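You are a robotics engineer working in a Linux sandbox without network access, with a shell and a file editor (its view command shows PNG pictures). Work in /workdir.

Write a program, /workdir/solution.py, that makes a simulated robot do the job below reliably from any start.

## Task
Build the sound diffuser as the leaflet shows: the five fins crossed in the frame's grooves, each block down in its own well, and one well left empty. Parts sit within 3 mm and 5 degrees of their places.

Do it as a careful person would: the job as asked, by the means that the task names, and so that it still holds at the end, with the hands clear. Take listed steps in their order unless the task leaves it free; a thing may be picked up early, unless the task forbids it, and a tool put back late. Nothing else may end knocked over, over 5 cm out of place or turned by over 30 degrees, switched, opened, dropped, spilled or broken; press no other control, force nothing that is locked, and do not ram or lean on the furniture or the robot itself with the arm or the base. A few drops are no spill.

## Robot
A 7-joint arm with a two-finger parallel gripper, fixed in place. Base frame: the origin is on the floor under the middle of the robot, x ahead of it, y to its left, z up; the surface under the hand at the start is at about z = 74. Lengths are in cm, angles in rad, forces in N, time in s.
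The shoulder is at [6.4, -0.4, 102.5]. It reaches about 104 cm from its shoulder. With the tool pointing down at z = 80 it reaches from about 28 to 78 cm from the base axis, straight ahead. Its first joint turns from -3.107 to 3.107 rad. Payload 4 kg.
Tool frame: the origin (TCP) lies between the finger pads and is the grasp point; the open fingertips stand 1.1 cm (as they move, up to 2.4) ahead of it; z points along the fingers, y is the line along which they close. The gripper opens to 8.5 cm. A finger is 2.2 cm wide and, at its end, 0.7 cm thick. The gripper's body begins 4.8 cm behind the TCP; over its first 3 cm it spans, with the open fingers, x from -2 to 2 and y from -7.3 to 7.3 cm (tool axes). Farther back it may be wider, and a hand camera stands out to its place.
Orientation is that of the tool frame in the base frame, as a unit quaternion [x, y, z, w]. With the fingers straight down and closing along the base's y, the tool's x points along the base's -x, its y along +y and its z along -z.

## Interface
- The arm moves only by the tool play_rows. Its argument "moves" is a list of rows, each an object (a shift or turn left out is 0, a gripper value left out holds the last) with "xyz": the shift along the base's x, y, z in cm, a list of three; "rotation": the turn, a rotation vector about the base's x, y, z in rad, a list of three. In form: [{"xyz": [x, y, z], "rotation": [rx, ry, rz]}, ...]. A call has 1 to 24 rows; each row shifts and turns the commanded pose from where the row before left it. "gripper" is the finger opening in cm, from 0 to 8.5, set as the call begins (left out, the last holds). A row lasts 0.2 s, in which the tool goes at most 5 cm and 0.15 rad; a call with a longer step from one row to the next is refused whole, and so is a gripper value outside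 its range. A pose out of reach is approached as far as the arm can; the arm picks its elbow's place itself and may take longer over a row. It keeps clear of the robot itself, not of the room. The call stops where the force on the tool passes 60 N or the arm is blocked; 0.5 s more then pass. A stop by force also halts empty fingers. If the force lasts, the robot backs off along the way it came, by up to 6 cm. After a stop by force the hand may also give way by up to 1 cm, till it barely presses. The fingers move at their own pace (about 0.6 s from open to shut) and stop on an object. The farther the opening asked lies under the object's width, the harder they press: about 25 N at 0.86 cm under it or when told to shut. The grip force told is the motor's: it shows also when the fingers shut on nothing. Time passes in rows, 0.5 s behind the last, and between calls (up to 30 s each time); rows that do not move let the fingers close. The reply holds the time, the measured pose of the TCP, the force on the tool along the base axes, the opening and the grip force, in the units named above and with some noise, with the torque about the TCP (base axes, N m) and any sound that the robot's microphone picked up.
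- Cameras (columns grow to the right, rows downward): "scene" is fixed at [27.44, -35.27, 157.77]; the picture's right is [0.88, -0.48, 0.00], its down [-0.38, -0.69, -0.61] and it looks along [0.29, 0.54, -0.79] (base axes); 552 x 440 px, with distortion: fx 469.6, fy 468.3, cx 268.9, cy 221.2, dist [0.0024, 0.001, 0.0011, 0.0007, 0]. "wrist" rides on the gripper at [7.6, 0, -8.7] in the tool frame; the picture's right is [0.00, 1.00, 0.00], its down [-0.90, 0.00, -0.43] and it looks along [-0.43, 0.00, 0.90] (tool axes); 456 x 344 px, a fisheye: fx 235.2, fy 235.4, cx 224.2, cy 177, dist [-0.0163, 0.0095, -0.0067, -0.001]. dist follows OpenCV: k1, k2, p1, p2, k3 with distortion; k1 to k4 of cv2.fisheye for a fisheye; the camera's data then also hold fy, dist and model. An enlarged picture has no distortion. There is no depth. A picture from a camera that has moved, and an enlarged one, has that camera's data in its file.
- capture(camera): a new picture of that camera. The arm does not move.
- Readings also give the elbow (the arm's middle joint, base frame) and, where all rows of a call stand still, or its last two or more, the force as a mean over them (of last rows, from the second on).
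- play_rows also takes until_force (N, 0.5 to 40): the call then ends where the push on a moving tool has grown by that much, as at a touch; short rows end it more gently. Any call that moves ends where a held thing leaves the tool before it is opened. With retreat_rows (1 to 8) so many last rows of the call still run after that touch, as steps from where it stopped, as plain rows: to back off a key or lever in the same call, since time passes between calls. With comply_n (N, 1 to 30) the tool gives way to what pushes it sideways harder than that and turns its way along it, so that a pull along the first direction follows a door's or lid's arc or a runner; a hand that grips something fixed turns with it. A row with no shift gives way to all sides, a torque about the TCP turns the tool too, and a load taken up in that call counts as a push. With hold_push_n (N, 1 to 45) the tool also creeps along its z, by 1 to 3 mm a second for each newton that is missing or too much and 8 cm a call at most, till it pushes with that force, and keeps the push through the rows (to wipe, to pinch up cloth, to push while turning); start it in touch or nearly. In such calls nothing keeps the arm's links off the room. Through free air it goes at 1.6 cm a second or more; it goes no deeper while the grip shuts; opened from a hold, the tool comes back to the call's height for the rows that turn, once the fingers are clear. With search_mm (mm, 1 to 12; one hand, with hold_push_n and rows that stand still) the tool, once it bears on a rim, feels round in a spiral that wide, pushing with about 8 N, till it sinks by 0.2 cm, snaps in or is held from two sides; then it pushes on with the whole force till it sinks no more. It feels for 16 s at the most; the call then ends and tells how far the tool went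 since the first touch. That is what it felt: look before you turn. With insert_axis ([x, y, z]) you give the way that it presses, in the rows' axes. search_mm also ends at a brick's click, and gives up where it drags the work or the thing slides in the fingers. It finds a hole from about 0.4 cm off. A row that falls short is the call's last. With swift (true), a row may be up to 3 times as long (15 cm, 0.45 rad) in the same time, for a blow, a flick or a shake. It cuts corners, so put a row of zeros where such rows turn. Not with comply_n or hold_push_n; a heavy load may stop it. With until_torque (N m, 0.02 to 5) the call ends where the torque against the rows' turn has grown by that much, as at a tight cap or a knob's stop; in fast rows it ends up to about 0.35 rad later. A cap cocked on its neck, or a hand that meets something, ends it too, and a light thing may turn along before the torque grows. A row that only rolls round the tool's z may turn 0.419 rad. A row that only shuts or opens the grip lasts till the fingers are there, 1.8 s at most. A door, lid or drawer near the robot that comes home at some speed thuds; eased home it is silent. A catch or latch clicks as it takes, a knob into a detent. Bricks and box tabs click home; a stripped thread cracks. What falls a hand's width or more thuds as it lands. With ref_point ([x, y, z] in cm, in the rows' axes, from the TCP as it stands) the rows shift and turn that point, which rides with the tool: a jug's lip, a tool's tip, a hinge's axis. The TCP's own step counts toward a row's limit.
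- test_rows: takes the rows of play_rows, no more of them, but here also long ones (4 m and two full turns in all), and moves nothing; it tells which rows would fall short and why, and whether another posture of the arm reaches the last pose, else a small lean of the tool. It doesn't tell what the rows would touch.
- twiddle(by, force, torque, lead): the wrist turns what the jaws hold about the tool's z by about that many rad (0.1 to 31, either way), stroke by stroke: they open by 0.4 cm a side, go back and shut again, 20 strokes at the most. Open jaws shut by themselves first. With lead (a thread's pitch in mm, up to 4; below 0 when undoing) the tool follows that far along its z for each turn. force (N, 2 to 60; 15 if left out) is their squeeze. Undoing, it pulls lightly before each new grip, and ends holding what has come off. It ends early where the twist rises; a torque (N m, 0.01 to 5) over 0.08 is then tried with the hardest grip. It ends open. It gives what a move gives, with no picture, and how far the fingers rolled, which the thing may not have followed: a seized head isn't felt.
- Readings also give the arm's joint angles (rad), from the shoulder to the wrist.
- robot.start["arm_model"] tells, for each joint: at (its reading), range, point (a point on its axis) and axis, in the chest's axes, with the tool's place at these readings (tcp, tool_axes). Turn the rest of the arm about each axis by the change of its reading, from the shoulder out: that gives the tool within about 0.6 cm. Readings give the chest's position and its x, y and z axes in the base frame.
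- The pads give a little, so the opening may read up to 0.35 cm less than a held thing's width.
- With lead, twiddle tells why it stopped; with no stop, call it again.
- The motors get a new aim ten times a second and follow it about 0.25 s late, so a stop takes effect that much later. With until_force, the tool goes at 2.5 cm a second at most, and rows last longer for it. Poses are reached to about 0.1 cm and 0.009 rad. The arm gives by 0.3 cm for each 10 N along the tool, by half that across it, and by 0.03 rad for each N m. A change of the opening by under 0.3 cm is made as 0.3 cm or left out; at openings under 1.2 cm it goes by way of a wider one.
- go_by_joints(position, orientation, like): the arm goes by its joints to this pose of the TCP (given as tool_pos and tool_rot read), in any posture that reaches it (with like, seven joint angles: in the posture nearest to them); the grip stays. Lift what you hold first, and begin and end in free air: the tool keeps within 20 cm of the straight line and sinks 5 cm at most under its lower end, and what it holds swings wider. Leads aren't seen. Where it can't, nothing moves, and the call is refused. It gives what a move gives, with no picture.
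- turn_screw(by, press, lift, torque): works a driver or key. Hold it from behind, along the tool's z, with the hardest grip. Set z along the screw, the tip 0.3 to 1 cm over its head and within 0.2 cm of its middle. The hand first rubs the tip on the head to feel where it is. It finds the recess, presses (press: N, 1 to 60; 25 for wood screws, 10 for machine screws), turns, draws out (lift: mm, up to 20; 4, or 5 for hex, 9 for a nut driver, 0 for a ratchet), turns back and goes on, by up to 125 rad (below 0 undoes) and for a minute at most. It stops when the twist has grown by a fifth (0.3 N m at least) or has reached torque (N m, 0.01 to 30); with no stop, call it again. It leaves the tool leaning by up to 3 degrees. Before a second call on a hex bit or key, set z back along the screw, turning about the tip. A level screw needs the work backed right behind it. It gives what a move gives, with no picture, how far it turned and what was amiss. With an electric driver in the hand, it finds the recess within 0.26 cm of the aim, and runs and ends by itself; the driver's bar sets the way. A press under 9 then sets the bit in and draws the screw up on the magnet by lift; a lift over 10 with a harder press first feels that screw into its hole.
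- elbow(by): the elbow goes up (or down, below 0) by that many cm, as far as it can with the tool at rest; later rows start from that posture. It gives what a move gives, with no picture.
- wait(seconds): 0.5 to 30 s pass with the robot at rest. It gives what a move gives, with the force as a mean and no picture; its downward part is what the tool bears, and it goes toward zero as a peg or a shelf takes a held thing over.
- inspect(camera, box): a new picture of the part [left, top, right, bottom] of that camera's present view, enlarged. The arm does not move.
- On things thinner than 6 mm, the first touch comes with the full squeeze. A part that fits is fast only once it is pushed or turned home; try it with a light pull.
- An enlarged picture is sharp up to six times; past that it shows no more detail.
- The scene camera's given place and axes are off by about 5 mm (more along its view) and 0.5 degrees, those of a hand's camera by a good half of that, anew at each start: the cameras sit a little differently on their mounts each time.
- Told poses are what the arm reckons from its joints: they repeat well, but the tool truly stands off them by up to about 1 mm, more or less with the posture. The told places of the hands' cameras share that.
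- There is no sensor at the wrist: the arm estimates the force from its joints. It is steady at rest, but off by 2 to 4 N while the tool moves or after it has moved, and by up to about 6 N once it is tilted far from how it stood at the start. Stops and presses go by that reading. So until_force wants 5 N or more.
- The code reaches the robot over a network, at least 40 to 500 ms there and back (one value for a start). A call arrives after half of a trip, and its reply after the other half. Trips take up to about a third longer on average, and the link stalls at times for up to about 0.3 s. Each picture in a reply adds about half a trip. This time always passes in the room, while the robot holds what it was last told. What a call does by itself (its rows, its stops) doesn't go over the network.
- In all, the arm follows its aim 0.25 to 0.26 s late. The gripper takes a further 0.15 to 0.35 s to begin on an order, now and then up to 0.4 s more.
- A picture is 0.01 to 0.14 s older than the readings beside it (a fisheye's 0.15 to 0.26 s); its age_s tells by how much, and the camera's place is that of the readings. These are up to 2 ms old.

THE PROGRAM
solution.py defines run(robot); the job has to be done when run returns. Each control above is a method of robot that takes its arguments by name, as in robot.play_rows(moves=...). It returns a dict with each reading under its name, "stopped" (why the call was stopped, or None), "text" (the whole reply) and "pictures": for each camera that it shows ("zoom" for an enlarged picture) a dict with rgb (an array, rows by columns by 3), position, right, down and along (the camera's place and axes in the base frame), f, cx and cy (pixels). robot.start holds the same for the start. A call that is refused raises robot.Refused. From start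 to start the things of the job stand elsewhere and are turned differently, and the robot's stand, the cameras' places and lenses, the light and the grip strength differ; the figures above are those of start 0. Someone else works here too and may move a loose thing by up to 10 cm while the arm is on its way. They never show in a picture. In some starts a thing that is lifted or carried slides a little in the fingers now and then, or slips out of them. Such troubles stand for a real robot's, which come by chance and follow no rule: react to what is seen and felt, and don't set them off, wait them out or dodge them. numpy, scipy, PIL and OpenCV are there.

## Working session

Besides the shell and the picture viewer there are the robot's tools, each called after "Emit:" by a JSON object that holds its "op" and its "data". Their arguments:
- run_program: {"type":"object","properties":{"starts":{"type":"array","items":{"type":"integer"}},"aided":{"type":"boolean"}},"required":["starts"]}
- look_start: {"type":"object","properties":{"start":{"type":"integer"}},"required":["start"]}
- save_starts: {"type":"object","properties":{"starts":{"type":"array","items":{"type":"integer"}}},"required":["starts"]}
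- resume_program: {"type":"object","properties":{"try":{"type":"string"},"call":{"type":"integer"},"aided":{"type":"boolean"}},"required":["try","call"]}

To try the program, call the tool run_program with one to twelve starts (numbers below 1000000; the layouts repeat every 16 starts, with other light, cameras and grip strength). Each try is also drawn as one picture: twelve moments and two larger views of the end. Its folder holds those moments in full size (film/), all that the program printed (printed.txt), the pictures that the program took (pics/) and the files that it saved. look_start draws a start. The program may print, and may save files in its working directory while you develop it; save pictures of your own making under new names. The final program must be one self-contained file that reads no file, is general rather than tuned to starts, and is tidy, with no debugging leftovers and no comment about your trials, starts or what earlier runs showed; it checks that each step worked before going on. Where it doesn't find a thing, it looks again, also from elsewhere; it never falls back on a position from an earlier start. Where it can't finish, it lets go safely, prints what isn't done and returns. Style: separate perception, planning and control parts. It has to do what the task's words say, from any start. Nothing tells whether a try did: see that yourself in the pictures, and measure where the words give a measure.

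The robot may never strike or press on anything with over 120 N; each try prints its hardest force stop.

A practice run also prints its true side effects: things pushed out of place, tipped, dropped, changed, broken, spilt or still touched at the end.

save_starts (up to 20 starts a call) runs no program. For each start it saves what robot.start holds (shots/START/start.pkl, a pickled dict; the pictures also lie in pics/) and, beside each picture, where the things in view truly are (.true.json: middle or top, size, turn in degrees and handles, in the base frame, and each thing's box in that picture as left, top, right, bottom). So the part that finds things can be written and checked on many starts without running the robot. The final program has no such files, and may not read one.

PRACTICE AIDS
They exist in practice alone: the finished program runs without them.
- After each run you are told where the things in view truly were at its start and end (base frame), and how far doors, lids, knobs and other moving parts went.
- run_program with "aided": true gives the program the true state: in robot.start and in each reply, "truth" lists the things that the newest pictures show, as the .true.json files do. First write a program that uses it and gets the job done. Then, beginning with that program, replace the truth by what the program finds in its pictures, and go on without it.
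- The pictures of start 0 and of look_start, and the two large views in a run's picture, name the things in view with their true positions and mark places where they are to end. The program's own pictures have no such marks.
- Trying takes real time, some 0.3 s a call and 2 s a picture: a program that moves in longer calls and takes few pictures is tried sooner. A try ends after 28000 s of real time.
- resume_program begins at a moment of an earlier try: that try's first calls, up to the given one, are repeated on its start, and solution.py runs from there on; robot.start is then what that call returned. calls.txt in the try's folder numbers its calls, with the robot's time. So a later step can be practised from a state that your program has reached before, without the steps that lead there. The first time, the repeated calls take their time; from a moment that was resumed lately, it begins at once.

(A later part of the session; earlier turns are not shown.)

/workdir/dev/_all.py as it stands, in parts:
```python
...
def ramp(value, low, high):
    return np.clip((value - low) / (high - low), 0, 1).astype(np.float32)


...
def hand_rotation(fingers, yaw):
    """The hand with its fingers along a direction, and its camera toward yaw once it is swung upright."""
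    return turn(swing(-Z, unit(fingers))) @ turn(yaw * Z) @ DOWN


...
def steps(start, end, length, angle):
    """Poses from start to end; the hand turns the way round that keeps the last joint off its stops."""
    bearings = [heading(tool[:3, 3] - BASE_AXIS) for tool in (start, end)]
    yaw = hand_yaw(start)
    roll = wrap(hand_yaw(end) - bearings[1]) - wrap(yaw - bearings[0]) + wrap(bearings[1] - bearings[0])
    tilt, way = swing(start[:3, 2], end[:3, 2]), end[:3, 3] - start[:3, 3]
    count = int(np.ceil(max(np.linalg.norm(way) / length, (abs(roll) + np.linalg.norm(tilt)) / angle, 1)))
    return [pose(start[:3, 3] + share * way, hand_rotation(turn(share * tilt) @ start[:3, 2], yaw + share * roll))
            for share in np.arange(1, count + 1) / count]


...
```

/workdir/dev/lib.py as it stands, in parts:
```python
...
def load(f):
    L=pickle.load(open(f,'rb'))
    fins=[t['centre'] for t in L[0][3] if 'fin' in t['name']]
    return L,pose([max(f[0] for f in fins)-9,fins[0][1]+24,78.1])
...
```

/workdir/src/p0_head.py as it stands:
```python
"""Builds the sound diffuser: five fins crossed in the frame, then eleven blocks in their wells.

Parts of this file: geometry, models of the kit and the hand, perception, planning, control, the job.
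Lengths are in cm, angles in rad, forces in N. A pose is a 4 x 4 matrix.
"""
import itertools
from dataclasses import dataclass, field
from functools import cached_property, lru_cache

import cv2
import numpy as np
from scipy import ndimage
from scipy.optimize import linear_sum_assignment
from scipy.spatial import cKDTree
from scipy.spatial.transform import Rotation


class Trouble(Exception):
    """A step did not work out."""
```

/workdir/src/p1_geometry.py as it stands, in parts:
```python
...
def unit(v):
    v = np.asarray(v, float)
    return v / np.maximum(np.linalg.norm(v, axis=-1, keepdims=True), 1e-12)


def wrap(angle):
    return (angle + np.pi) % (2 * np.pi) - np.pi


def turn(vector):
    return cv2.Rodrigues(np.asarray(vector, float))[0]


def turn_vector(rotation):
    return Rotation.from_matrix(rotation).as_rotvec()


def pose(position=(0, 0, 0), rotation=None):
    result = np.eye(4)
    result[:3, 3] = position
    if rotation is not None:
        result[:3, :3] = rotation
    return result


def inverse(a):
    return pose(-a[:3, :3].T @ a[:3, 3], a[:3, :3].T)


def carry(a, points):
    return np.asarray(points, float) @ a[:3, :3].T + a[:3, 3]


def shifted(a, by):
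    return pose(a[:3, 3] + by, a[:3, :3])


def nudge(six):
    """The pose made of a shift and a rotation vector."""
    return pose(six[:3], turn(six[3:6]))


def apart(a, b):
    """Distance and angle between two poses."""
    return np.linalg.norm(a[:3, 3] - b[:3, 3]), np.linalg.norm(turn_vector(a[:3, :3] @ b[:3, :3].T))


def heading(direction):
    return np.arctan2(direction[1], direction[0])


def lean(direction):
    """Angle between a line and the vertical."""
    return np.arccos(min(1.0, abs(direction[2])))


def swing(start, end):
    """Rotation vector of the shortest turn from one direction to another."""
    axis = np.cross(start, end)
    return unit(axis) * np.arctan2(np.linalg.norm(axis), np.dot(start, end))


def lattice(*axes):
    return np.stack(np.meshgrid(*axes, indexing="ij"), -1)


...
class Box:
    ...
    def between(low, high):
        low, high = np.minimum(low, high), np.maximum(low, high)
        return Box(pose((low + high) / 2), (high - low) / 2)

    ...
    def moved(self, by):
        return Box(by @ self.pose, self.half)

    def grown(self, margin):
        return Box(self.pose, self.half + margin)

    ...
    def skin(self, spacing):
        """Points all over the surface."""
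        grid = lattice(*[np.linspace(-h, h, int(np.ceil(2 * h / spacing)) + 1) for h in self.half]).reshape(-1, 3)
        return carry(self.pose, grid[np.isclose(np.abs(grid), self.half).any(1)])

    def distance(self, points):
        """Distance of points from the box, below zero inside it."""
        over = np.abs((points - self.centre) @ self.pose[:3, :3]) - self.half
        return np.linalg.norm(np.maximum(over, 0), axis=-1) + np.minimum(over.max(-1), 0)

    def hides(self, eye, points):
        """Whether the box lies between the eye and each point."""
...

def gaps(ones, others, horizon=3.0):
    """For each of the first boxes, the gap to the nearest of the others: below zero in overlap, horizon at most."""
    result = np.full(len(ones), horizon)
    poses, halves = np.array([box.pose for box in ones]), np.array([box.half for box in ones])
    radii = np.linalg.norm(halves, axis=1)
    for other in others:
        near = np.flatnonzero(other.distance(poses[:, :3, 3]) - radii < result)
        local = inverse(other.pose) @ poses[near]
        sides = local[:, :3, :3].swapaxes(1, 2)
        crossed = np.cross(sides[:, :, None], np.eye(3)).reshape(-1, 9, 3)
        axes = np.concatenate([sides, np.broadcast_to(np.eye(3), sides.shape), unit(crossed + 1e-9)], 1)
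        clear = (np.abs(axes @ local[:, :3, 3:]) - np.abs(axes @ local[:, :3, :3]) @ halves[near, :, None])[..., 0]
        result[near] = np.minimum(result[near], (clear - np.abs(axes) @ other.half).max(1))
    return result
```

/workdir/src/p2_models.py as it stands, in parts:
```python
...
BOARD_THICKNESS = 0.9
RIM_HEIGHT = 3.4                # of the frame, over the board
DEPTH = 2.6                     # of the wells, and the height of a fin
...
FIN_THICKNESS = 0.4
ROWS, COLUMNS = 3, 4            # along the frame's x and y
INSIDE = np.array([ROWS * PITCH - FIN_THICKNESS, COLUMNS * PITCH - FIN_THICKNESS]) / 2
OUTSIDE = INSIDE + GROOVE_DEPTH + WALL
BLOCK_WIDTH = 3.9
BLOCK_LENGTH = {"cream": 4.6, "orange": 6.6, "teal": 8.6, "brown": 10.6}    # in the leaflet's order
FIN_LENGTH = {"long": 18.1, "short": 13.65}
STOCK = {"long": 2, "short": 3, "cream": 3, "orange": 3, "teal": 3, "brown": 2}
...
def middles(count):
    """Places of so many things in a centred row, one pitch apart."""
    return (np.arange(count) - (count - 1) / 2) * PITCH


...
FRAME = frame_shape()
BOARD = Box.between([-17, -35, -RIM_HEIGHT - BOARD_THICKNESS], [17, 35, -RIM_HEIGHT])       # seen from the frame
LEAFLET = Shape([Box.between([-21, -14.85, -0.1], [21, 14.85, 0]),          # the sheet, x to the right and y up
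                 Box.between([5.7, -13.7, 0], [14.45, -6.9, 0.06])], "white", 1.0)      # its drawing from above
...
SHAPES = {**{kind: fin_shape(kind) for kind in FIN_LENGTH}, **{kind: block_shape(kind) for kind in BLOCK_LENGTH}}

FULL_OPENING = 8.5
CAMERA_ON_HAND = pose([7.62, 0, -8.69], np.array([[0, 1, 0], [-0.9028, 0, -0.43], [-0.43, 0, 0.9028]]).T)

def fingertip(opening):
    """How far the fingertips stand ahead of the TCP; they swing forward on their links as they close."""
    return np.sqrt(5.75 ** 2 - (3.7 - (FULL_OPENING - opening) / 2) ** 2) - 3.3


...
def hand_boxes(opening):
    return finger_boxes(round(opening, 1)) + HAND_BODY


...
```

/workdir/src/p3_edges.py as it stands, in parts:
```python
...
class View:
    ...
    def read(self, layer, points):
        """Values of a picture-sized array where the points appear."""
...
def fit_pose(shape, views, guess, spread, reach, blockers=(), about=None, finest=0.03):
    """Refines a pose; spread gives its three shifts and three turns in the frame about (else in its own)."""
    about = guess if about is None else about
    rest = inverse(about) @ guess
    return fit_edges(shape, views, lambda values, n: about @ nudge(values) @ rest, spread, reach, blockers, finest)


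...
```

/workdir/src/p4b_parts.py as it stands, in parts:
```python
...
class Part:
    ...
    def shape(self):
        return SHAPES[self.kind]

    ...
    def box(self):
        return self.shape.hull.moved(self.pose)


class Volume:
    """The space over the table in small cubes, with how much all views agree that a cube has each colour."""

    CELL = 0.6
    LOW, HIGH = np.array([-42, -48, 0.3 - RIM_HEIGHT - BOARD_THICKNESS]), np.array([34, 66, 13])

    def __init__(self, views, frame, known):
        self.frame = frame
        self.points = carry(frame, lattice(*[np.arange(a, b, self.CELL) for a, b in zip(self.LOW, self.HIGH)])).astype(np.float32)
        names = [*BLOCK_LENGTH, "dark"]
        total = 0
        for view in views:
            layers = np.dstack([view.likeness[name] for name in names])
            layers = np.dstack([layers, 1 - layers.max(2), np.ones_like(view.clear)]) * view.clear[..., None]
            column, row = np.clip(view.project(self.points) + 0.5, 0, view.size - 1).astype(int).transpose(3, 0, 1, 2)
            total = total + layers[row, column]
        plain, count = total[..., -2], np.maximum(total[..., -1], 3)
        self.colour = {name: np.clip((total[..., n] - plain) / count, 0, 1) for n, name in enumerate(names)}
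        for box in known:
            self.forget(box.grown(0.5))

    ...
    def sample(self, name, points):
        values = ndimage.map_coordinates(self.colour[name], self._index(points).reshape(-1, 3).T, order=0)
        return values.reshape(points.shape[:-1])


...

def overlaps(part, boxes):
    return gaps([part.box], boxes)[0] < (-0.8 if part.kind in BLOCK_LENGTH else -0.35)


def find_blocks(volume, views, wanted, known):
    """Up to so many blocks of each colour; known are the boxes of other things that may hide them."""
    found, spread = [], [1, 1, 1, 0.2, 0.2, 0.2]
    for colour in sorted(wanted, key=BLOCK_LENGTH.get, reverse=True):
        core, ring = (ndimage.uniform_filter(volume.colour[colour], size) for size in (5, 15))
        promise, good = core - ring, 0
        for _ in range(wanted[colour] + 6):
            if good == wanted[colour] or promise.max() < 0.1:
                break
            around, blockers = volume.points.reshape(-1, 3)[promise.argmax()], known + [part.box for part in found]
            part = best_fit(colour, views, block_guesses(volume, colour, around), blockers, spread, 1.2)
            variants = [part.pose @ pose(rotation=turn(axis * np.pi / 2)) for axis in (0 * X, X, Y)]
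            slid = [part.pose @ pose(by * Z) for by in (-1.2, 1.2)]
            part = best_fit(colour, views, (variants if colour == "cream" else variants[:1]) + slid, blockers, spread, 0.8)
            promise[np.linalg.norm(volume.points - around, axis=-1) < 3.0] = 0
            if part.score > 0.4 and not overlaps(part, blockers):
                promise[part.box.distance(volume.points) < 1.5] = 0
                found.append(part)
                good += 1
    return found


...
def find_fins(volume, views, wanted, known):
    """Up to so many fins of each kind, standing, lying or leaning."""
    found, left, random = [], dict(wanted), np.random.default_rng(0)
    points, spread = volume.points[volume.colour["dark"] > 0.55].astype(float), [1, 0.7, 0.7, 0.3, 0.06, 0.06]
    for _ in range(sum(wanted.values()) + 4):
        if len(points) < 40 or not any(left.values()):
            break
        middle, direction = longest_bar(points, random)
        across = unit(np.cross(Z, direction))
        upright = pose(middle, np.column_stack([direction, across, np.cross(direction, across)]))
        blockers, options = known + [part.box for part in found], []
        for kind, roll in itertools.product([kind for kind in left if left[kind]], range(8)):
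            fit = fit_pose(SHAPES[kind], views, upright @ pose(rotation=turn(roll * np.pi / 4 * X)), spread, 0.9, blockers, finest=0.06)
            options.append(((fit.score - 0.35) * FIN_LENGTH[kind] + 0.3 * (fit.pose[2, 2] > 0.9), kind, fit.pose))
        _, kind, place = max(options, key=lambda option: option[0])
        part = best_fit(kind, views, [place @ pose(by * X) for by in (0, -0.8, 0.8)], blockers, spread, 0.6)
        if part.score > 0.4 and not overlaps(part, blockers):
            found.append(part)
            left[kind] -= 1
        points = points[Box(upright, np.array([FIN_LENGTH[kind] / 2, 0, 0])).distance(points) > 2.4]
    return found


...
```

```bash
cd /workdir; python3 - <<'E'
s=open('/workdir/src/p1_geometry.py').read()
a=s.index('def gaps(')
s=s[:a]+'''def gaps(boxes, others, places=(np.eye(4),), horizon=3.0):
    """How far the boxes stay from the others when carried to each place: below zero in overlap, horizon at most."""
    poses = (np.array(places)[:, None] @ np.array([box.pose for box in boxes])).reshape(-1, 4, 4)
    halves = np.tile([box.half for box in boxes], (len(places), 1))
    radii, result = np.linalg.norm(halves, axis=1), np.full(len(poses), horizon)
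    for other in others:
        near = np.flatnonzero(other.distance(poses[:, :3, 3]) - radii < result)
        local = inverse(other.pose) @ poses[near]
        sides = local[:, :3, :3].swapaxes(1, 2)
        crossed = np.cross(sides[:, :, None], np.eye(3)).reshape(-1, 9, 3)
        axes = np.concatenate([sides, np.broadcast_to(np.eye(3), sides.shape), unit(crossed + 1e-9)], 1)
        clear = (np.abs(axes @ local[:, :3, 3:]) - np.abs(axes @ local[:, :3, :3]) @ halves[near, :, None])[..., 0]
        result[near] = np.minimum(result[near], (clear - np.abs(axes) @ other.half).max(1))
    return result.reshape(len(places), -1).min(1)


'''
s=s.replace('''def nudge(six):''','''def spun(vector):
    return pose(rotation=turn(vector))


def nudge(six):''')
s=s.replace('''def heading(direction):''','''def between(a, b, share):
    """The pose that lies a share of the way from a to b."""
    return pose(a[:3, 3] + share * (b[:3, 3] - a[:3, 3]), turn(share * turn_vector(b[:3, :3] @ a[:3, :3].T)) @ a[:3, :3])


def heading(direction):''')
open('/workdir/src/p1_geometry.py','w').write(s)

s=open('/workdir/src/p2_models.py').read()
s=s.replace('''BOARD = Box''','''WALLS = [Box.between([*(side * OUTSIDE), 0], [*np.where(axis, side * INSIDE, -side * OUTSIDE), -RIM_HEIGHT])
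         for side in (-1, 1) for axis in ([True, False], [False, True])]
FLOOR = Box.between([*(-OUTSIDE - 1), -RIM_HEIGHT], [*(OUTSIDE + 1), -DEPTH])       # with the stops at the corners
TABLE = Box.between([-60, -90, -RIM_HEIGHT - BOARD_THICKNESS], [60, 90, -20])
BOARD = Box''')
s=s.replace('''FULL_OPENING = 8.5
''','''SHOULDER = np.array([6.0, 0, 102.5])
UPPER_ARM, FOREARM, HAND_LENGTH = 42.08, 31.43, 30.95
FULL_OPENING = 8.5
''')
open('/workdir/src/p2_models.py','w').write(s)

s=open('/workdir/src/p4b_parts.py').read()
s=s.replace("np.array([-42, -48, 0.3 - RIM_HEIGHT - BOARD_THICKNESS]), np.array([34, 66, 13])","np.array([-40, -42, 0.3 - RIM_HEIGHT - BOARD_THICKNESS]), np.array([32, 62, 12])")
s=s.replace("pose(rotation=turn(axis * np.pi / 2))","spun(axis * np.pi / 2)").replace("pose(rotation=turn(roll * np.pi / 4 * X))","spun(roll * np.pi / 4 * X)")
s=s.replace('''def overlaps(part, boxes):
    return gaps([part.box], boxes)[0] < (-0.8 if part.kind in BLOCK_LENGTH else -0.35)
''','''def credible(part, volume, others):
    """Whether a part has its edges, fills its room with its colour and lies in nothing else."""
    block = part.kind in BLOCK_LENGTH
    core = part.box.grown(-0.5 if block else -0.15)
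    filled = volume.sample(part.kind if block else "dark", core.skin(1.0)).mean()
    return part.score > 0.33 and filled > 0.3 and gaps([core], others)[0] > -0.3
''')
s=s.replace("part.score > 0.4 and not overlaps(part, blockers)","credible(part, volume, blockers)")
s=s.replace('''        plain, count = total[..., -2], np.maximum(total[..., -1], 3)''','''        plain, count = total[..., -2], np.where(total[..., -1] > 2.5, total[..., -1], np.inf)''')
s+='''

def find_bare_spots(views, frame):
    """Places on the near side of the board where all views show nothing but table."""
    spots = lattice(np.arange(-32, -21, 3), np.arange(-33, 34, 3), [-RIM_HEIGHT - BOARD_THICKNESS]).reshape(-1, 3)
    patches = carry(frame, spots[:, None] + lattice(*[[-4, -2, 0, 2, 4]] * 2, [0]).reshape(-1, 3))
    bare = sum(view.read(view.likeness["table"] * view.clear, patches) for view in views)
    seen = sum(view.read(view.clear, patches) for view in views)
    return carry(frame, spots[(bare > 0.5 * seen).mean(1) > 0.9])


def refit(part, views, blockers):
    """The part as new views show it near where it was; its score is None if they show too little of it."""
    fit = fit_pose(part.shape, views, part.pose, [0.4, 0.4, 0.4, 0.05, 0.05, 0.05], 0.6, blockers, finest=0.05)
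    return Part(part.kind, fit.pose, fit.score) if fit.count > 30 else Part(part.kind, part.pose, None)


def levelled(part):
    """The part with a slight tilt taken out, as it rests on a level top."""
    axis = max((side * axis for axis in part.pose[:3, :3].T for side in (-1, 1)), key=lambda axis: axis[2])
    if lean(axis) > 0.06:
        return part
    return Part(part.kind, pose(part.pose[:3, 3], turn(swing(axis, Z)) @ part.pose[:3, :3]), part.score)


'''
open('/workdir/src/p4b_parts.py','w').write(s)
E
cat > src/p5_planning.py <<'E'
# ======================================================================================================
# Planning: reach, routes and viewpoints
# ======================================================================================================

DOWN = np.diag([1.0, -1.0, -1.0])
LONGEST_SPAN = 72.2             # from the shoulder to the wrist


@dataclass
class Room:
    """What is known to stand on the table."""
    frame: np.ndarray
    leaflet: np.ndarray = None
    loose: list = field(default_factory=list)
    placed: dict = field(default_factory=dict)      # the part in each slot that is done
    clips: list = field(default_factory=list)
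    clutter: list = field(default_factory=list)     # boxes that are only known roughly
    bare_spots: list = field(default_factory=list)

    def parts(self, but=None):
        return [part.box for part in [*self.loose, *self.placed.values()] if part is not but]

    def walls(self):
        return [box.moved(self.frame) for box in WALLS]

    def solids(self, but=None):
        leaflet = [] if self.leaflet is None else [LEAFLET.hull.grown(0.5).moved(self.leaflet)]
        level = [box.moved(self.frame) for box in (TABLE, BOARD, FLOOR)]
        return level + self.walls() + leaflet + self.clips + self.parts(but)


def hand_rotation(fingers, yaw):
    """The hand with its fingers along a direction, and its camera toward yaw once it is swung upright."""
    return turn(swing(-Z, unit(fingers))) @ turn(yaw * Z) @ DOWN


def hand_yaw(tool):
    return heading(turn(swing(tool[:3, 2], -Z)) @ tool[:3, 0])


def wrist(tool):
    return tool[:3, 3] - HAND_LENGTH * tool[:3, 2]


def bearing(point):
    return heading(point - SHOULDER)


def strain(tool):
    """How awkward a pose is for the arm with its elbow up: 0 at ease, infinite out of reach."""
    span = np.linalg.norm(wrist(tool) - SHOULDER)
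    if not 26 < span <= LONGEST_SPAN:
        return np.inf
    along = (wrist(tool) - SHOULDER) / span
    side = unit(np.cross(Z, along))
    droop = np.arccos((FOREARM ** 2 + span ** 2 - UPPER_ARM ** 2) / (2 * FOREARM * span))
    forearm = turn(droop * side) @ along
    hinge = unit(np.cross(forearm, tool[:3, 2]))
    twist, bend, roll = np.arccos(np.clip([hinge @ side, forearm @ tool[:3, 2], -hinge @ tool[:3, 1]], -1, 1))
    if twist > 2.1 or not 0.25 < bend < 1.98 or roll > 2.85:
        return np.inf
    return float(ramp(span, 69, 75) + ramp(twist, 0.8, 3) + ramp(bend, 0.6, 0) + ramp(roll, 2.0, 3.5))


def drawn_in(tool):
    """The pose, moved toward the base as far as the arm's length demands."""
    out = wrist(tool) - SHOULDER
    level = np.sqrt(max((LONGEST_SPAN - 0.01) ** 2 - out[2] ** 2, 0))
    return shifted(tool, -max(0, np.hypot(*out[:2]) - level) * unit(out * [1, 1, 0]))


def steps(start, end, length, angle):
    """Poses from start to end; the hand turns the way round that keeps the last joint off its stops."""
    bearings = [bearing(wrist(tool)) for tool in (start, end)]
    yaw = hand_yaw(start)
    roll = wrap(hand_yaw(end) - bearings[1]) - wrap(yaw - bearings[0]) + wrap(bearings[1] - bearings[0])
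    ends = [swing(-Z, tool[:3, 2]) for tool in (start, end)]
    way, tilt = end[:3, 3] - start[:3, 3], ends[1] - ends[0]
    count = int(np.ceil(max(np.linalg.norm(way) / length, (abs(roll) + np.linalg.norm(tilt)) / angle, 1)))
    return [pose(start[:3, 3] + share * way, turn(ends[0] + share * tilt) @ turn((yaw + share * roll) * Z) @ DOWN)
            for share in np.arange(1, count + 1) / count]


def home_pose(azimuth):
    return pose(SHOULDER + [44 * np.cos(azimuth), 44 * np.sin(azimuth), 2], hand_rotation(-Z, azimuth))


def plan_route(start, end, boxes, room, but=None):
    """The lowest way up, across and down on which the boxes (hand and load) keep clear, as three lists of poses."""
    def column(tool, height):
        top = shifted(tool, (height - tool[2, 3]) * Z)
        return [tool, *map(drawn_in, steps(tool, top, 2.0, 1.0))]

    solids, lowest = room.solids(but), max(start[2, 3], end[2, 3])
    at_ends = np.minimum(gaps(boxes, solids, [start, end]) - 0.1, 0.25)
    home = home_pose(bearing((start[:3, 3] + end[:3, 3]) / 2))
    for stops, height in itertools.product(([], [home]), lowest + np.arange(0, 26, 2)):
        up, down = column(start, height), column(end, height)[::-1]
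        corners = [up[-1], *(shifted(stop, (height - stop[2, 3]) * Z) for stop in stops), down[0]]
        across = [drawn_in(tool) for a, b in zip(corners, corners[1:]) for tool in steps(a, b, 3.0, 0.13)]
        if (gaps(boxes, solids + room.clutter, [up[-1], *across]).min() > 1.4
                and gaps(boxes, solids, up).min() > at_ends[0] and gaps(boxes, solids, down).min() > at_ends[1]
                and np.isfinite([strain(tool) for tool in across + down]).all()):
            return up[1:], across, down[1:]
    raise Trouble("no clear way for the hand")


def plan_view(eye, target, yaw, room):
    """A hand pose that looks at the target from about the eye, with the camera as near to yaw as may be."""
    boxes, inward = hand_boxes(FULL_OPENING), unit((SHOULDER - eye) * [1, 1, 0] + 20 * Z)
    for back in range(0, 31, 2):
        place, tools = eye + back * inward, []
        for roll in np.radians(np.arange(-180, 180, 15)):
            rotation = hand_rotation(target - place, yaw + roll) @ turn(0.14 * Y)
            tool = pose(place - rotation @ CAMERA_ON_HAND[:3, 3], rotation)
            tools.append((strain(tool) + 0.4 * abs(roll), tool))
        for cost, tool in sorted(tools, key=lambda entry: entry[0]):
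            if cost < 1.6 and gaps(boxes, room.solids() + room.clutter, [tool])[0] > 2:
                return tool
    return None


# ======================================================================================================
# Planning: grasps and moves
# ======================================================================================================

@dataclass(frozen=True)
class Slot:
    """A place in the frame: the n-th fin of a kind, or the well (row, column) of a block."""
    kind: str
    index: tuple

    def nominal(self):
        if self.kind == "long":
            return pose([middles(ROWS - 1)[self.index[0]], 0, -DEPTH / 2], turn(np.pi / 2 * Z))
        if self.kind == "short":
            return pose([0, middles(COLUMNS - 1)[self.index[0]], -DEPTH / 2])
        return pose([middles(ROWS)[self.index[0]], middles(COLUMNS)[self.index[1]], BLOCK_LENGTH[self.kind] / 2 - DEPTH])

    def __str__(self):
        return f"{self.kind} {'fin' if self.kind in FIN_LENGTH else 'block'} {self.index}"


def slots_in_order(plan):
    fins = [Slot(kind, (n,)) for kind in FIN_LENGTH for n in range(STOCK[kind])]
    return fins + [Slot(colour, well) for colour in BLOCK_LENGTH for well in sorted(plan) if plan[well] == colour]


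def symmetries(kind, flips):
    """The turns that leave a part looking the same, with or without those that turn a block end over end."""
    if kind in FIN_LENGTH:
        return [pose(), spun(np.pi * Z)]
    return [spun(flip * np.pi * X) @ spun(n * np.pi / 2 * Z) for flip in range(1 + flips) for n in range(4)]


def misplacement(part, slot, frame):
    """How far the farthest corner of a part is from where it belongs in the slot."""
    corners, goal = part.shape.hull.corners(), frame @ slot.nominal()
    return min(np.linalg.norm(carry(part.pose @ same, corners) - carry(goal, corners), axis=1).max()
               for same in symmetries(part.kind, True))


@dataclass
class Grasp:
    tool: np.ndarray            # the hand's pose as seen from the part
    width: float                # of the part between the pads
    cost: float
    margin: float = 0.15        # the least gap that the hand may keep to other things

    @staticmethod
    def by_tip(tip, rotation, width, *rest):
        return Grasp(pose(tip - fingertip(width) * rotation[:, 2], rotation), width, *rest)


def grasps_of(kind):
    """Blocks are held near their top, fins by their faces from above or, if they lie flat, by their long edges."""
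    if kind in BLOCK_LENGTH:
        return [Grasp.by_tip([0.8 * np.sin(pitch), 0, BLOCK_LENGTH[kind] / 2 - depth], turn(-pitch * Y) @ DOWN, BLOCK_WIDTH,
                             0.8 * abs(pitch) + 0.35 * abs(depth - 2.8))
                for pitch in np.radians(np.arange(-90, 91, 7.5)) for depth in (1.2, 1.6, 2.1, 2.7, 3.3)]
    half = FIN_LENGTH[kind] / 2
    faces = [Grasp.by_tip([along, 0, DEPTH / 2 - 1.7], turn(-pitch * Y) @ DOWN, FIN_THICKNESS, 1.5 * abs(pitch) + 0.2 * abs(along))
             for pitch in np.radians([0, -10, 10, -20, 20, -30, 30, -40, 40]) for along in np.arange(-13, 14) * 0.45]
    edges = [Grasp.by_tip([along, side * (FIN_THICKNESS / 2 - 0.05), 0], np.column_stack([X * way, -side * way * Z, side * Y]),
                          DEPTH, 1 + 0.2 * abs(along), -0.15)
             for side in (-1, 1) for way in (-1, 1) for along in np.arange(-4, 5) * half / 6]
    return faces + edges


@dataclass
class Move:
    """One carry of a part from where it is to a slot or to a resting place."""
    part: Part
    grasp: Grasp
    origin: np.ndarray          # the part's present pose, in the one of its like turns that the grasp refers to
    goal: np.ndarray
    opening: float              # of the fingers as they come down
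    cost: float
    slot: Slot = None


def tool_costs(tools, grasp, opening, ways, room, part):
    """The cost of each hand pose: its strain, and how near things come as the hand leaves it by the given ways."""
    costs = np.array([max(strain(tool), strain(shifted(tool, 2 * Z))) + 0.3 * lean(tool[:3, 2]) if tool[2, 2] < 0.1 else np.inf
                      for tool in tools])
    fit = np.flatnonzero(np.isfinite(costs))
    if len(fit):
        swept = [tools[n] for n in fit] + [way(tools[n]) for way in ways for n in fit]
        hard, soft = (gaps(hand_boxes(opening), things, swept, 1.0).reshape(-1, len(fit)).min(0)
                      for things in (room.solids(part), room.clutter))
        costs[fit] += np.where(hard < grasp.margin, np.inf, 2 * np.maximum(0.6 - hard, 0)) + 0.7 * np.maximum(0.5 - soft, 0)
    return costs


UPWARD = [lambda tool, by=by: shifted(tool, by * Z) for by in (2.5, 5)]
BACKWARD = [lambda tool, by=by: tool @ pose(-by * Z) for by in (2.5, 5)]


def plan_move(part, goals, goal_cost, room):
    """The cheapest carry of a part to one of the goals, or None; goal_cost(goal, hand pose) adds to the cost."""
    best, origins = None, [part.pose @ same for same in symmetries(part.kind, True)]
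    for grasp in sorted(grasps_of(part.kind), key=lambda grasp: grasp.cost):
        if best and grasp.cost >= best.cost:
            break
        openings = grasp.width + np.array([1.8, 1.0])
        picks = np.array([tool_costs([origin @ grasp.tool for origin in origins], grasp, opening, BACKWARD + UPWARD[:1], room, part)
                          for opening in openings]) + [[0], [0.4]]
        if grasp.cost + picks.min() >= (best.cost if best else np.inf):
            continue
        puts = np.array([goal_cost(goal, goal @ grasp.tool) for goal in goals], float)
        fit = np.flatnonzero(np.isfinite(puts))
        puts[fit] += tool_costs([goals[n] @ grasp.tool for n in fit], grasp, grasp.width + 0.8, UPWARD, room, part)
        cost = grasp.cost + picks.min() + puts.min()
        if cost < (best.cost if best else np.inf):
            wide, origin = np.unravel_index(picks.argmin(), picks.shape)
            best = Move(part, grasp, origins[origin], goals[puts.argmin()], openings[wide], cost)
    return best


def plan_insertion(part, slot, room):
    """A carry straight into the slot, with the wrist camera in sight of the edge that goes in first."""
    def sight(goal, tool):
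        if lean(tool[:3, 2]) > 0.72:
            return np.inf
        if part.kind in FIN_LENGTH:
            return 0.0
        eye = carry(shifted(tool, 3 * Z), CAMERA_ON_HAND[:3, 3])
        foot = carry(shifted(goal, 3 * Z), part.shape.hull.half * [1, 0, -1])
        if unit(eye - foot) @ goal[:3, 0] < 0.13:
            return np.inf
        return 0.5 * any(other.box.hides(eye, foot) for other in room.placed.values())

    move = plan_move(part, [room.frame @ slot.nominal() @ same for same in symmetries(part.kind, False)], sight, room)
    return move and replace(move, slot=slot)


def plan_parking(part, room):
    """A carry that stands a block on a bare spot within easy reach or, failing that, lays it there."""
    things = room.parts(part) + room.clutter + [BOARD.grown(-3.0 * (X + Y)).moved(room.frame)]
    spots = [spot for spot in room.bare_spots if 36 < np.hypot(*(spot - SHOULDER)[:2]) < 62
             and np.linalg.norm((spot - part.pose[:3, 3])[:2]) > 5 and all(box.distance(spot) > 7 for box in things)]
    spots.sort(key=lambda spot: np.linalg.norm(spot - (part.pose[:3, 3] + room.frame[:3, 3]) / 2))
    upright = pose(BLOCK_LENGTH[part.kind] / 2 * Z)
    lying = [pose(BLOCK_WIDTH / 2 * Z, turn(side * np.pi / 2 * Y)) for side in (-1, 1)]
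    for rests, spot in itertools.product(([upright], lying), spots[:12:4]):
        goals = [pose(spot, turn(yaw * Z)) @ rest for yaw in np.radians(np.arange(0, 360, 30)) for rest in rests]
        move = plan_move(part, goals, lambda goal, tool: 0.0, room)
        if move:
            return move
    return None


def plan_perch(fin, slot, room):
    """A carry that lays a flat fin on top of a standing block, from where it can be taken by its faces."""
    for block in sorted(room.loose, key=lambda block: -block.box.corners()[:, 2].max()):
        if block.kind not in ("teal", "brown") or lean(block.pose[:3, 2]) > 0.02:
            continue
        top = block.pose[:3, 3] + (BLOCK_LENGTH[block.kind] + FIN_THICKNESS) / 2 * Z
        for yaw, side in itertools.product(np.radians(np.arange(0, 360, 22.5)), (-1, 1)):
            perch = pose(top, turn(yaw * Z) @ turn(side * np.pi / 2 * X))
            perched = Part(fin.kind, perch)
            after = replace(room, loose=[perched] + [other for other in room.loose if other is not fin])
            if gaps([perched.box.grown(X + Z)], after.parts(perched)[1:] and room.parts(block))[0] > 0.3:
                move = plan_move(fin, [perch], lambda goal, tool: 0.0, room)
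                if move and plan_insertion(perched, slot, after):
                    return move
    return None


def plan_next(slot, room):
    """The next carry toward filling a slot: straight in, by a resting place, or of a block that is in the way."""
    def cheapest(moves):
        return min(filter(None, moves), key=lambda move: move.cost, default=None)

    parts = [part for part in room.loose if part.kind == slot.kind]
    blocks = [part for part in room.loose if part.kind in BLOCK_LENGTH]
    if not parts:
        raise Trouble(f"found no part for the {slot}")
    goal = SHAPES[slot.kind].hull.moved(room.frame @ slot.nominal())
    in_the_way = [block for block in blocks if block.kind != slot.kind and gaps([goal.grown(3 * Z - 0.3)], [block.box])[0] < 0]
    move = cheapest(plan_parking(block, room) for block in in_the_way)
    move = move or cheapest(plan_insertion(part, slot, room) for part in parts)
    if slot.kind in BLOCK_LENGTH:
        move = move or cheapest(plan_parking(part, room) for part in parts)
        helpers = [block for block in blocks if block.kind != slot.kind]
    else:
        move = move or cheapest(plan_perch(part, slot, room) for part in parts)
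        helpers = [block for block in blocks if block.kind in ("teal", "brown")]
    for block in sorted(helpers, key=lambda block: min(apart(block.pose, part.pose)[0] for part in parts)):
        move = move or plan_parking(block, room)
    if not move:
        raise Trouble(f"found no way to take the part for the {slot}")
    return move


E
sed -i 's/^from dataclasses import dataclass, field/from dataclasses import dataclass, field, replace/' src/p0_head.py
cat > dev/t13.py <<'E'
exec(open('/workdir/dev/lib.py').read())
import json
PLAN={}
for r,row in zip((2,1,0),('tcbo','ob.t','ctoc')):
    for c,k in zip((3,2,1,0),row):
        if k!='.': PLAN[r,c]={x[0]:x for x in BLOCK_LENGTH}[k]
for n in range(16):
    tr=json.load(open(glob.glob(f'/workdir/shots/{n}/pics/*scene*.true.json')[0])); tr=tr if isinstance(tr,list) else tr.get('things',tr)
    fins=[t['centre'] for t in tr if 'fin' in t['name']]; F=pose([max(f[0] for f in fins)-9,fins[0][1]+24,78.3])
    room=Room(F,F@pose([18.2,0,-3.7],turn(-np.pi/2*Z)@turn(np.radians(60)*X))@pose(14.85*Y))
    room.bare_spots=carry(F,lattice(np.arange(-32,-21,3),np.arange(-33,34,3),[-4.3]).reshape(-1,3))
    for t in tr:
        k=t['name'].split()[0]
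        if k not in SHAPES: continue
        R=turn(np.radians(t['yaw'])*Z)
        if t['tilt']>40: R=R@turn(np.radians(t['tilt'])*Y); print('   lying',k,t['centre'],t['yaw'],t['tilt'])
        room.loose.append(Part(k,pose(t['centre'],R)))
    out=[]; t0=time.time(); tool=home_pose(0)
    try:
      for slot in slots_in_order(PLAN):
        for i in range(4):
            m=plan_next(slot,room); g=m.grasp.tool
            out.append(f"{m.part.kind[0]}{np.degrees(np.arcsin(g[0,2])):.0f}"+('' if m.slot else 'P')+(f"({m.cost:.1f})" if m.cost>2 else ''))
            so=m.origin@g@pose(-5*Z)
            plan_route(tool,so,hand_boxes(m.opening),room)
            tool=shifted(m.goal@g,4*Z)
            plan_route(shifted(m.origin@g,2*Z),tool,hand_boxes(m.grasp.width)+[m.part.shape.hull.moved(inverse(g))],room,m.part)
            room.loose.remove(m.part)
            if m.slot: room.placed[slot]=Part(m.part.kind,m.goal); break
            room.loose.append(Part(m.part.kind,m.goal))
    except Trouble as e: out.append(str(e))
    print(n,F[:2,3],round(time.time()-t0),' '.join(out))
E
python3 dev/t13.py
```

```text
0 [60.7 14. ] 4 l0 l0 s0 s0 s0 c0 c0 c0 o0 o0 o0 t0 t15 t15 b15 b-30
1 [60.7 14. ] 3 l0 l0 s0 s0 s0 c0 c0 c0 o0 o0 o0 t0 t15 t7 b15 b-30
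2 [ 65.7 -16. ] 7 l0 l0 s10 s10 s-30P(3.6) s20(3.2) no clear way for the hand
   lying cream [41.2, 14.6, 75.9] 98.0 90
3 [60.7 -1. ] 10 l0 l0 s0 s0 s0 c0 c-7 c82P c60P c0 o0 o0 o0 t0 t0 t0 b0 b7
4 [60.7 14. ] 4 l0 l0 s0 s0 s0 c0 c0 c0 o0 o0 o7 t0 t7 t15 b15 b-38
5 [60.7 14. ] 4 l0 l0 s0 s0 s0 c0 c0 c0 o0 o0 o7 t0 t15 t15 b15 b-38
   lying cream [39.7, 40.4, 75.9] 84.0 90
6 [60.7 14. ] 6 l0 l0 s0 s0 s0 c0 c7 c60P(2.3) c0 o0 o0 o0 t0 t15 t7 b15 b-30
7 [65.7 -6. ] 2 l0 l0 s0 s0 s10 no clear way for the hand
   lying brown [89.3, 34.7, 75.9] -179.0 90
8 [65.7 -1. ] 3 l0 l0 s0 s0 s10 c0 c0 c0 o0 o0 o0 t0 t15 t0 b15 b-38(2.1)
   lying brown [80.0, 13.1, 76.4] 147.0 95
9 [ 60.7 -26. ] 7 l0 l0 s10 s20 s-30(4.2) c0 c0 c-7 o0 o0 o0 t0 t15 t0 b0 b-38(2.8)
   lying brown [71.9, 53.8, 78.9] 83.0 47
10 [60.7 14. ] 4 l0 l0 s0 s0 s0 c0 c0 c0 o0 o0 o0 t0 t15 t7 b15 b-75P(2.0) b0
   lying orange [53.0, 43.0, 75.9] -97.0 90
11 [60.7  4. ] 5 l0 l0 s0 s0 s0 c0 c-7 c-7 o0 o0 o-38 t0 t0 t7 b15 b15
12 [65.7 -6. ] 2 l0 l0 s0 s0 s10 no clear way for the hand
13 [60.7 14. ] 3 l0 l0 s0 s0 s0 c0 c0 c0 o0 o0 o7 t0 t15 t7 b15 b-30
14 [60.7 14. ] 3 l0 l0 s0 s0 s0 c0 c0 c0 o0 o0 o0 t0 t15 t7 b15 b-38(2.3)
15 [ 60.7 -16. ] 4 l0 l0 s0 s10 s-20 c0 c-7 c-7 o0 o0 o0 t0 t15 t0 b0 b0
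```

```bash
cd /workdir; cat > dev/t14.py <<'E'
exec(open('/workdir/dev/lib.py').read())
for F,fx in ((pose([65.7,-6,78.3]),9),(pose([65.7,-16,78.3]),9),(pose([60.7,-26,78.3]),9)):
    room=Room(F,F@pose([18.2,0,-3.7],turn(-np.pi/2*Z)@turn(np.radians(60)*X))@pose(14.85*Y))
    for s in (Slot('long',(0,)),Slot('long',(1,)),Slot('short',(0,)),Slot('short',(1,))): room.placed[s]=Part(s.kind,F@s.nominal())
    p=Part('short',F@pose([fx,-24,-2.1],turn(np.pi/2*Z))); room.loose=[p]; slot=Slot('short',(2,))
    print(F[:2,3])
    for g in grasps_of('short')[:9*27]:
        tip=carry(g.tool,fingertip(.4)*Z)
        pk=tool_costs([p.pose@s@g.tool for s in symmetries('short',1)],g,2.2,BACKWARD+UPWARD[:1],room,p)
        pt=tool_costs([F@slot.nominal()@s@g.tool for s in symmetries('short',1)],g,1.2,UPWARD,room,p)
        if np.isfinite(pk.min()+pt.min()) and g.cost+pk.min()+pt.min()<(2 if F[1,3]>-10 else 5): print('  ',round(np.degrees(np.arcsin(g.tool[0,2]))),tip[0].round(2),round(g.cost,2),pk,pt)
E
python3 dev/t14.py
```

```text
[65.7 -6. ]
   -10 4.05 1.07 [0.562   inf] [0.363   inf]
   10 -4.5 1.16 [  inf 0.542] [0.25  inf]
   10 -4.05 1.07 [  inf 0.562] [0.253   inf]
   -20 -0.45 0.61 [0.661   inf] [0.624   inf]
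[ 65.7 -16. ]
[ 60.7 -26. ]
   -30 3.6 1.51 [0.865   inf] [  inf 1.875]
   -30 4.05 1.6 [0.834   inf] [  inf 2.015]
   30 -4.05 1.6 [  inf 0.834] [2.161   inf]
   30 -3.6 1.51 [  inf 0.865] [2.001   inf]
```

```bash
cd /workdir; python3 - <<'E'
s=open('/workdir/src/p5_planning.py').read()
a=s.index('    hinge = unit(np.cross(forearm'); b=s.index('def drawn_in')
s=s[:a]+'''    kink = swing(forearm, tool[:3, 2])
    bend = np.linalg.norm(kink)
    hinge = kink / bend if bend > 0.5 else turn(kink) @ side        # a nearly straight wrist may hinge any way
    twist, roll = np.arccos(np.clip([hinge @ side, -hinge @ tool[:3, 1]], -1, 1))
    if twist > 2.1 or bend > 1.98 or roll > 2.85:
        return np.inf
    return float(ramp(span, 69, 75) + ramp(twist, 0.8, 3) + 0.5 * ramp(bend, 0.65, 0.35) + ramp(roll, 2.0, 3.5))


'''+s[b:]
s=s.replace('''    costs = np.array([max(strain(tool), strain(shifted(tool, 2 * Z))) + 0.3 * lean(tool[:3, 2]) if tool[2, 2] < 0.1 else np.inf
                      for tool in tools])''','''    costs = np.array([max(strain(tool), strain(shifted(tool, 1.5 * Z))) + 0.5 * lean(tool[:3, 2]) ** 2
                      if tool[2, 2] < 0.1 else np.inf for tool in tools])''')
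s=s.replace('''            if gaps([perched.box.grown(X + Z)], after.parts(perched)[1:] and room.parts(block))[0] > 0.3:''','''            if gaps([perched.box.grown(X + Z)], room.parts(block))[0] > 0.3:''')
open('/workdir/src/p5_planning.py','w').write(s)
E
sed -i "s/out.append(f\"{m.part.kind\[0\]}{np.degrees(np.arcsin(g\[0,2\])):.0f}\"/out.append(f\"{m.part.kind[0]}{np.degrees(np.arcsin(g[0,2])):.0f}\"+(f'@{carry(g,2.3*Z)[0]:.1f}' if m.part.kind in FIN_LENGTH else '')/" dev/t13.py; python3 dev/t13.py | grep -v lying
```

```text
0 [60.7 14. ] 4 l0@0.0 l0@0.0 s0@0.0 s0@0.0 s0@0.0 c0 c0 c0 o0 o0 o0 t0 t15 t15 b15 b-30
1 [60.7 14. ] 3 l0@0.0 l0@0.0 s0@0.0 s0@0.0 s0@0.0 c0 c0 c0 o0 o0 o0 t0 t15 t7 b15 b-30
2 [ 65.7 -16. ] 5 l0@0.0 l0@0.0 s10@-0.0 s10@-4.1 s30@-3.7(3.9) c0 c-7 c-7 o0 o0 o0 t0 t15 t0 b7 b15
3 [60.7 -1. ] 11 l0@0.0 l0@0.0 s0@0.0 s0@0.0 s0@0.0 c0 c-7 c82P c53P c-7 o0 o0 o0 t0 t0 t0 b0 b7
4 [60.7 14. ] 4 l0@0.0 l0@0.0 s0@0.0 s0@0.0 s0@0.0 c0 c0 c0 o0 o0 o7 t0 t7 t15 b15 b-38
5 [60.7 14. ] 4 l0@0.0 l0@0.0 s0@0.0 s0@0.0 s0@0.0 c0 c0 c0 o0 o0 o7 t0 t15 t15 b15 b-38
6 [60.7 14. ] 5 l0@0.0 l0@0.0 s0@0.0 s0@0.0 s0@0.0 c0 c7 c53P(2.4) no clear way for the hand
7 [65.7 -6. ] 5 l0@0.0 l0@0.0 s0@0.0 s10@-0.0 s-20@-0.4 c0 c0 c0 o0 o0 o0 t0 t15 t0 b15 b15
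8 [65.7 -1. ] 3 l0@0.0 l0@0.0 s0@0.0 s0@0.0 s-10@0.0 c0 c0 c0 o0 o0 o0 t0 t15 t0 b15 b-38(2.1)
9 [ 60.7 -26. ] 8 l0@0.0 l0@0.0 s10@-0.0 s20@0.4 s30@0.4(3.5) c0 c-7 c-7 o0 o0 o0 t0 t15 t0 b0 b-38(3.0)
10 [60.7 14. ] 4 l0@0.0 l0@0.0 s0@0.0 s0@0.0 s0@0.0 c0 c0 c0 o0 o0 o0 t0 t15 t7 b15 b-75P(2.7) b0
11 [60.7  4. ] 6 l0@0.0 l0@0.0 s0@0.0 s0@0.0 s0@0.0 c0 c-7 c-7 o0 o0 o-38(2.1) t0 t0 t7 b15 b15
12 [65.7 -6. ] 5 l0@0.0 l0@0.0 s0@0.0 s10@-0.0 s-20@-0.4 c0 c0 c0 o0 o0 o0 t0 t15 t0 b15 b15
13 [60.7 14. ] 4 l0@0.0 l0@0.0 s0@0.0 s0@0.0 s0@0.0 c0 c0 c0 o0 o0 o7 t15 t0 t7 b15 b-30
14 [60.7 14. ] 3 l0@0.0 l0@0.0 s0@0.0 s0@0.0 s0@0.0 c0 c0 c0 o0 o0 o0 t0 t15 t7 b15 b22P b0
15 [ 60.7 -16. ] 4 l0@0.0 l0@0.0 s0@0.0 s-10@0.0 s-20@-0.4 c0 c-7 c-7 o0 o0 o0 t0 t15 t0 b0 b0
```

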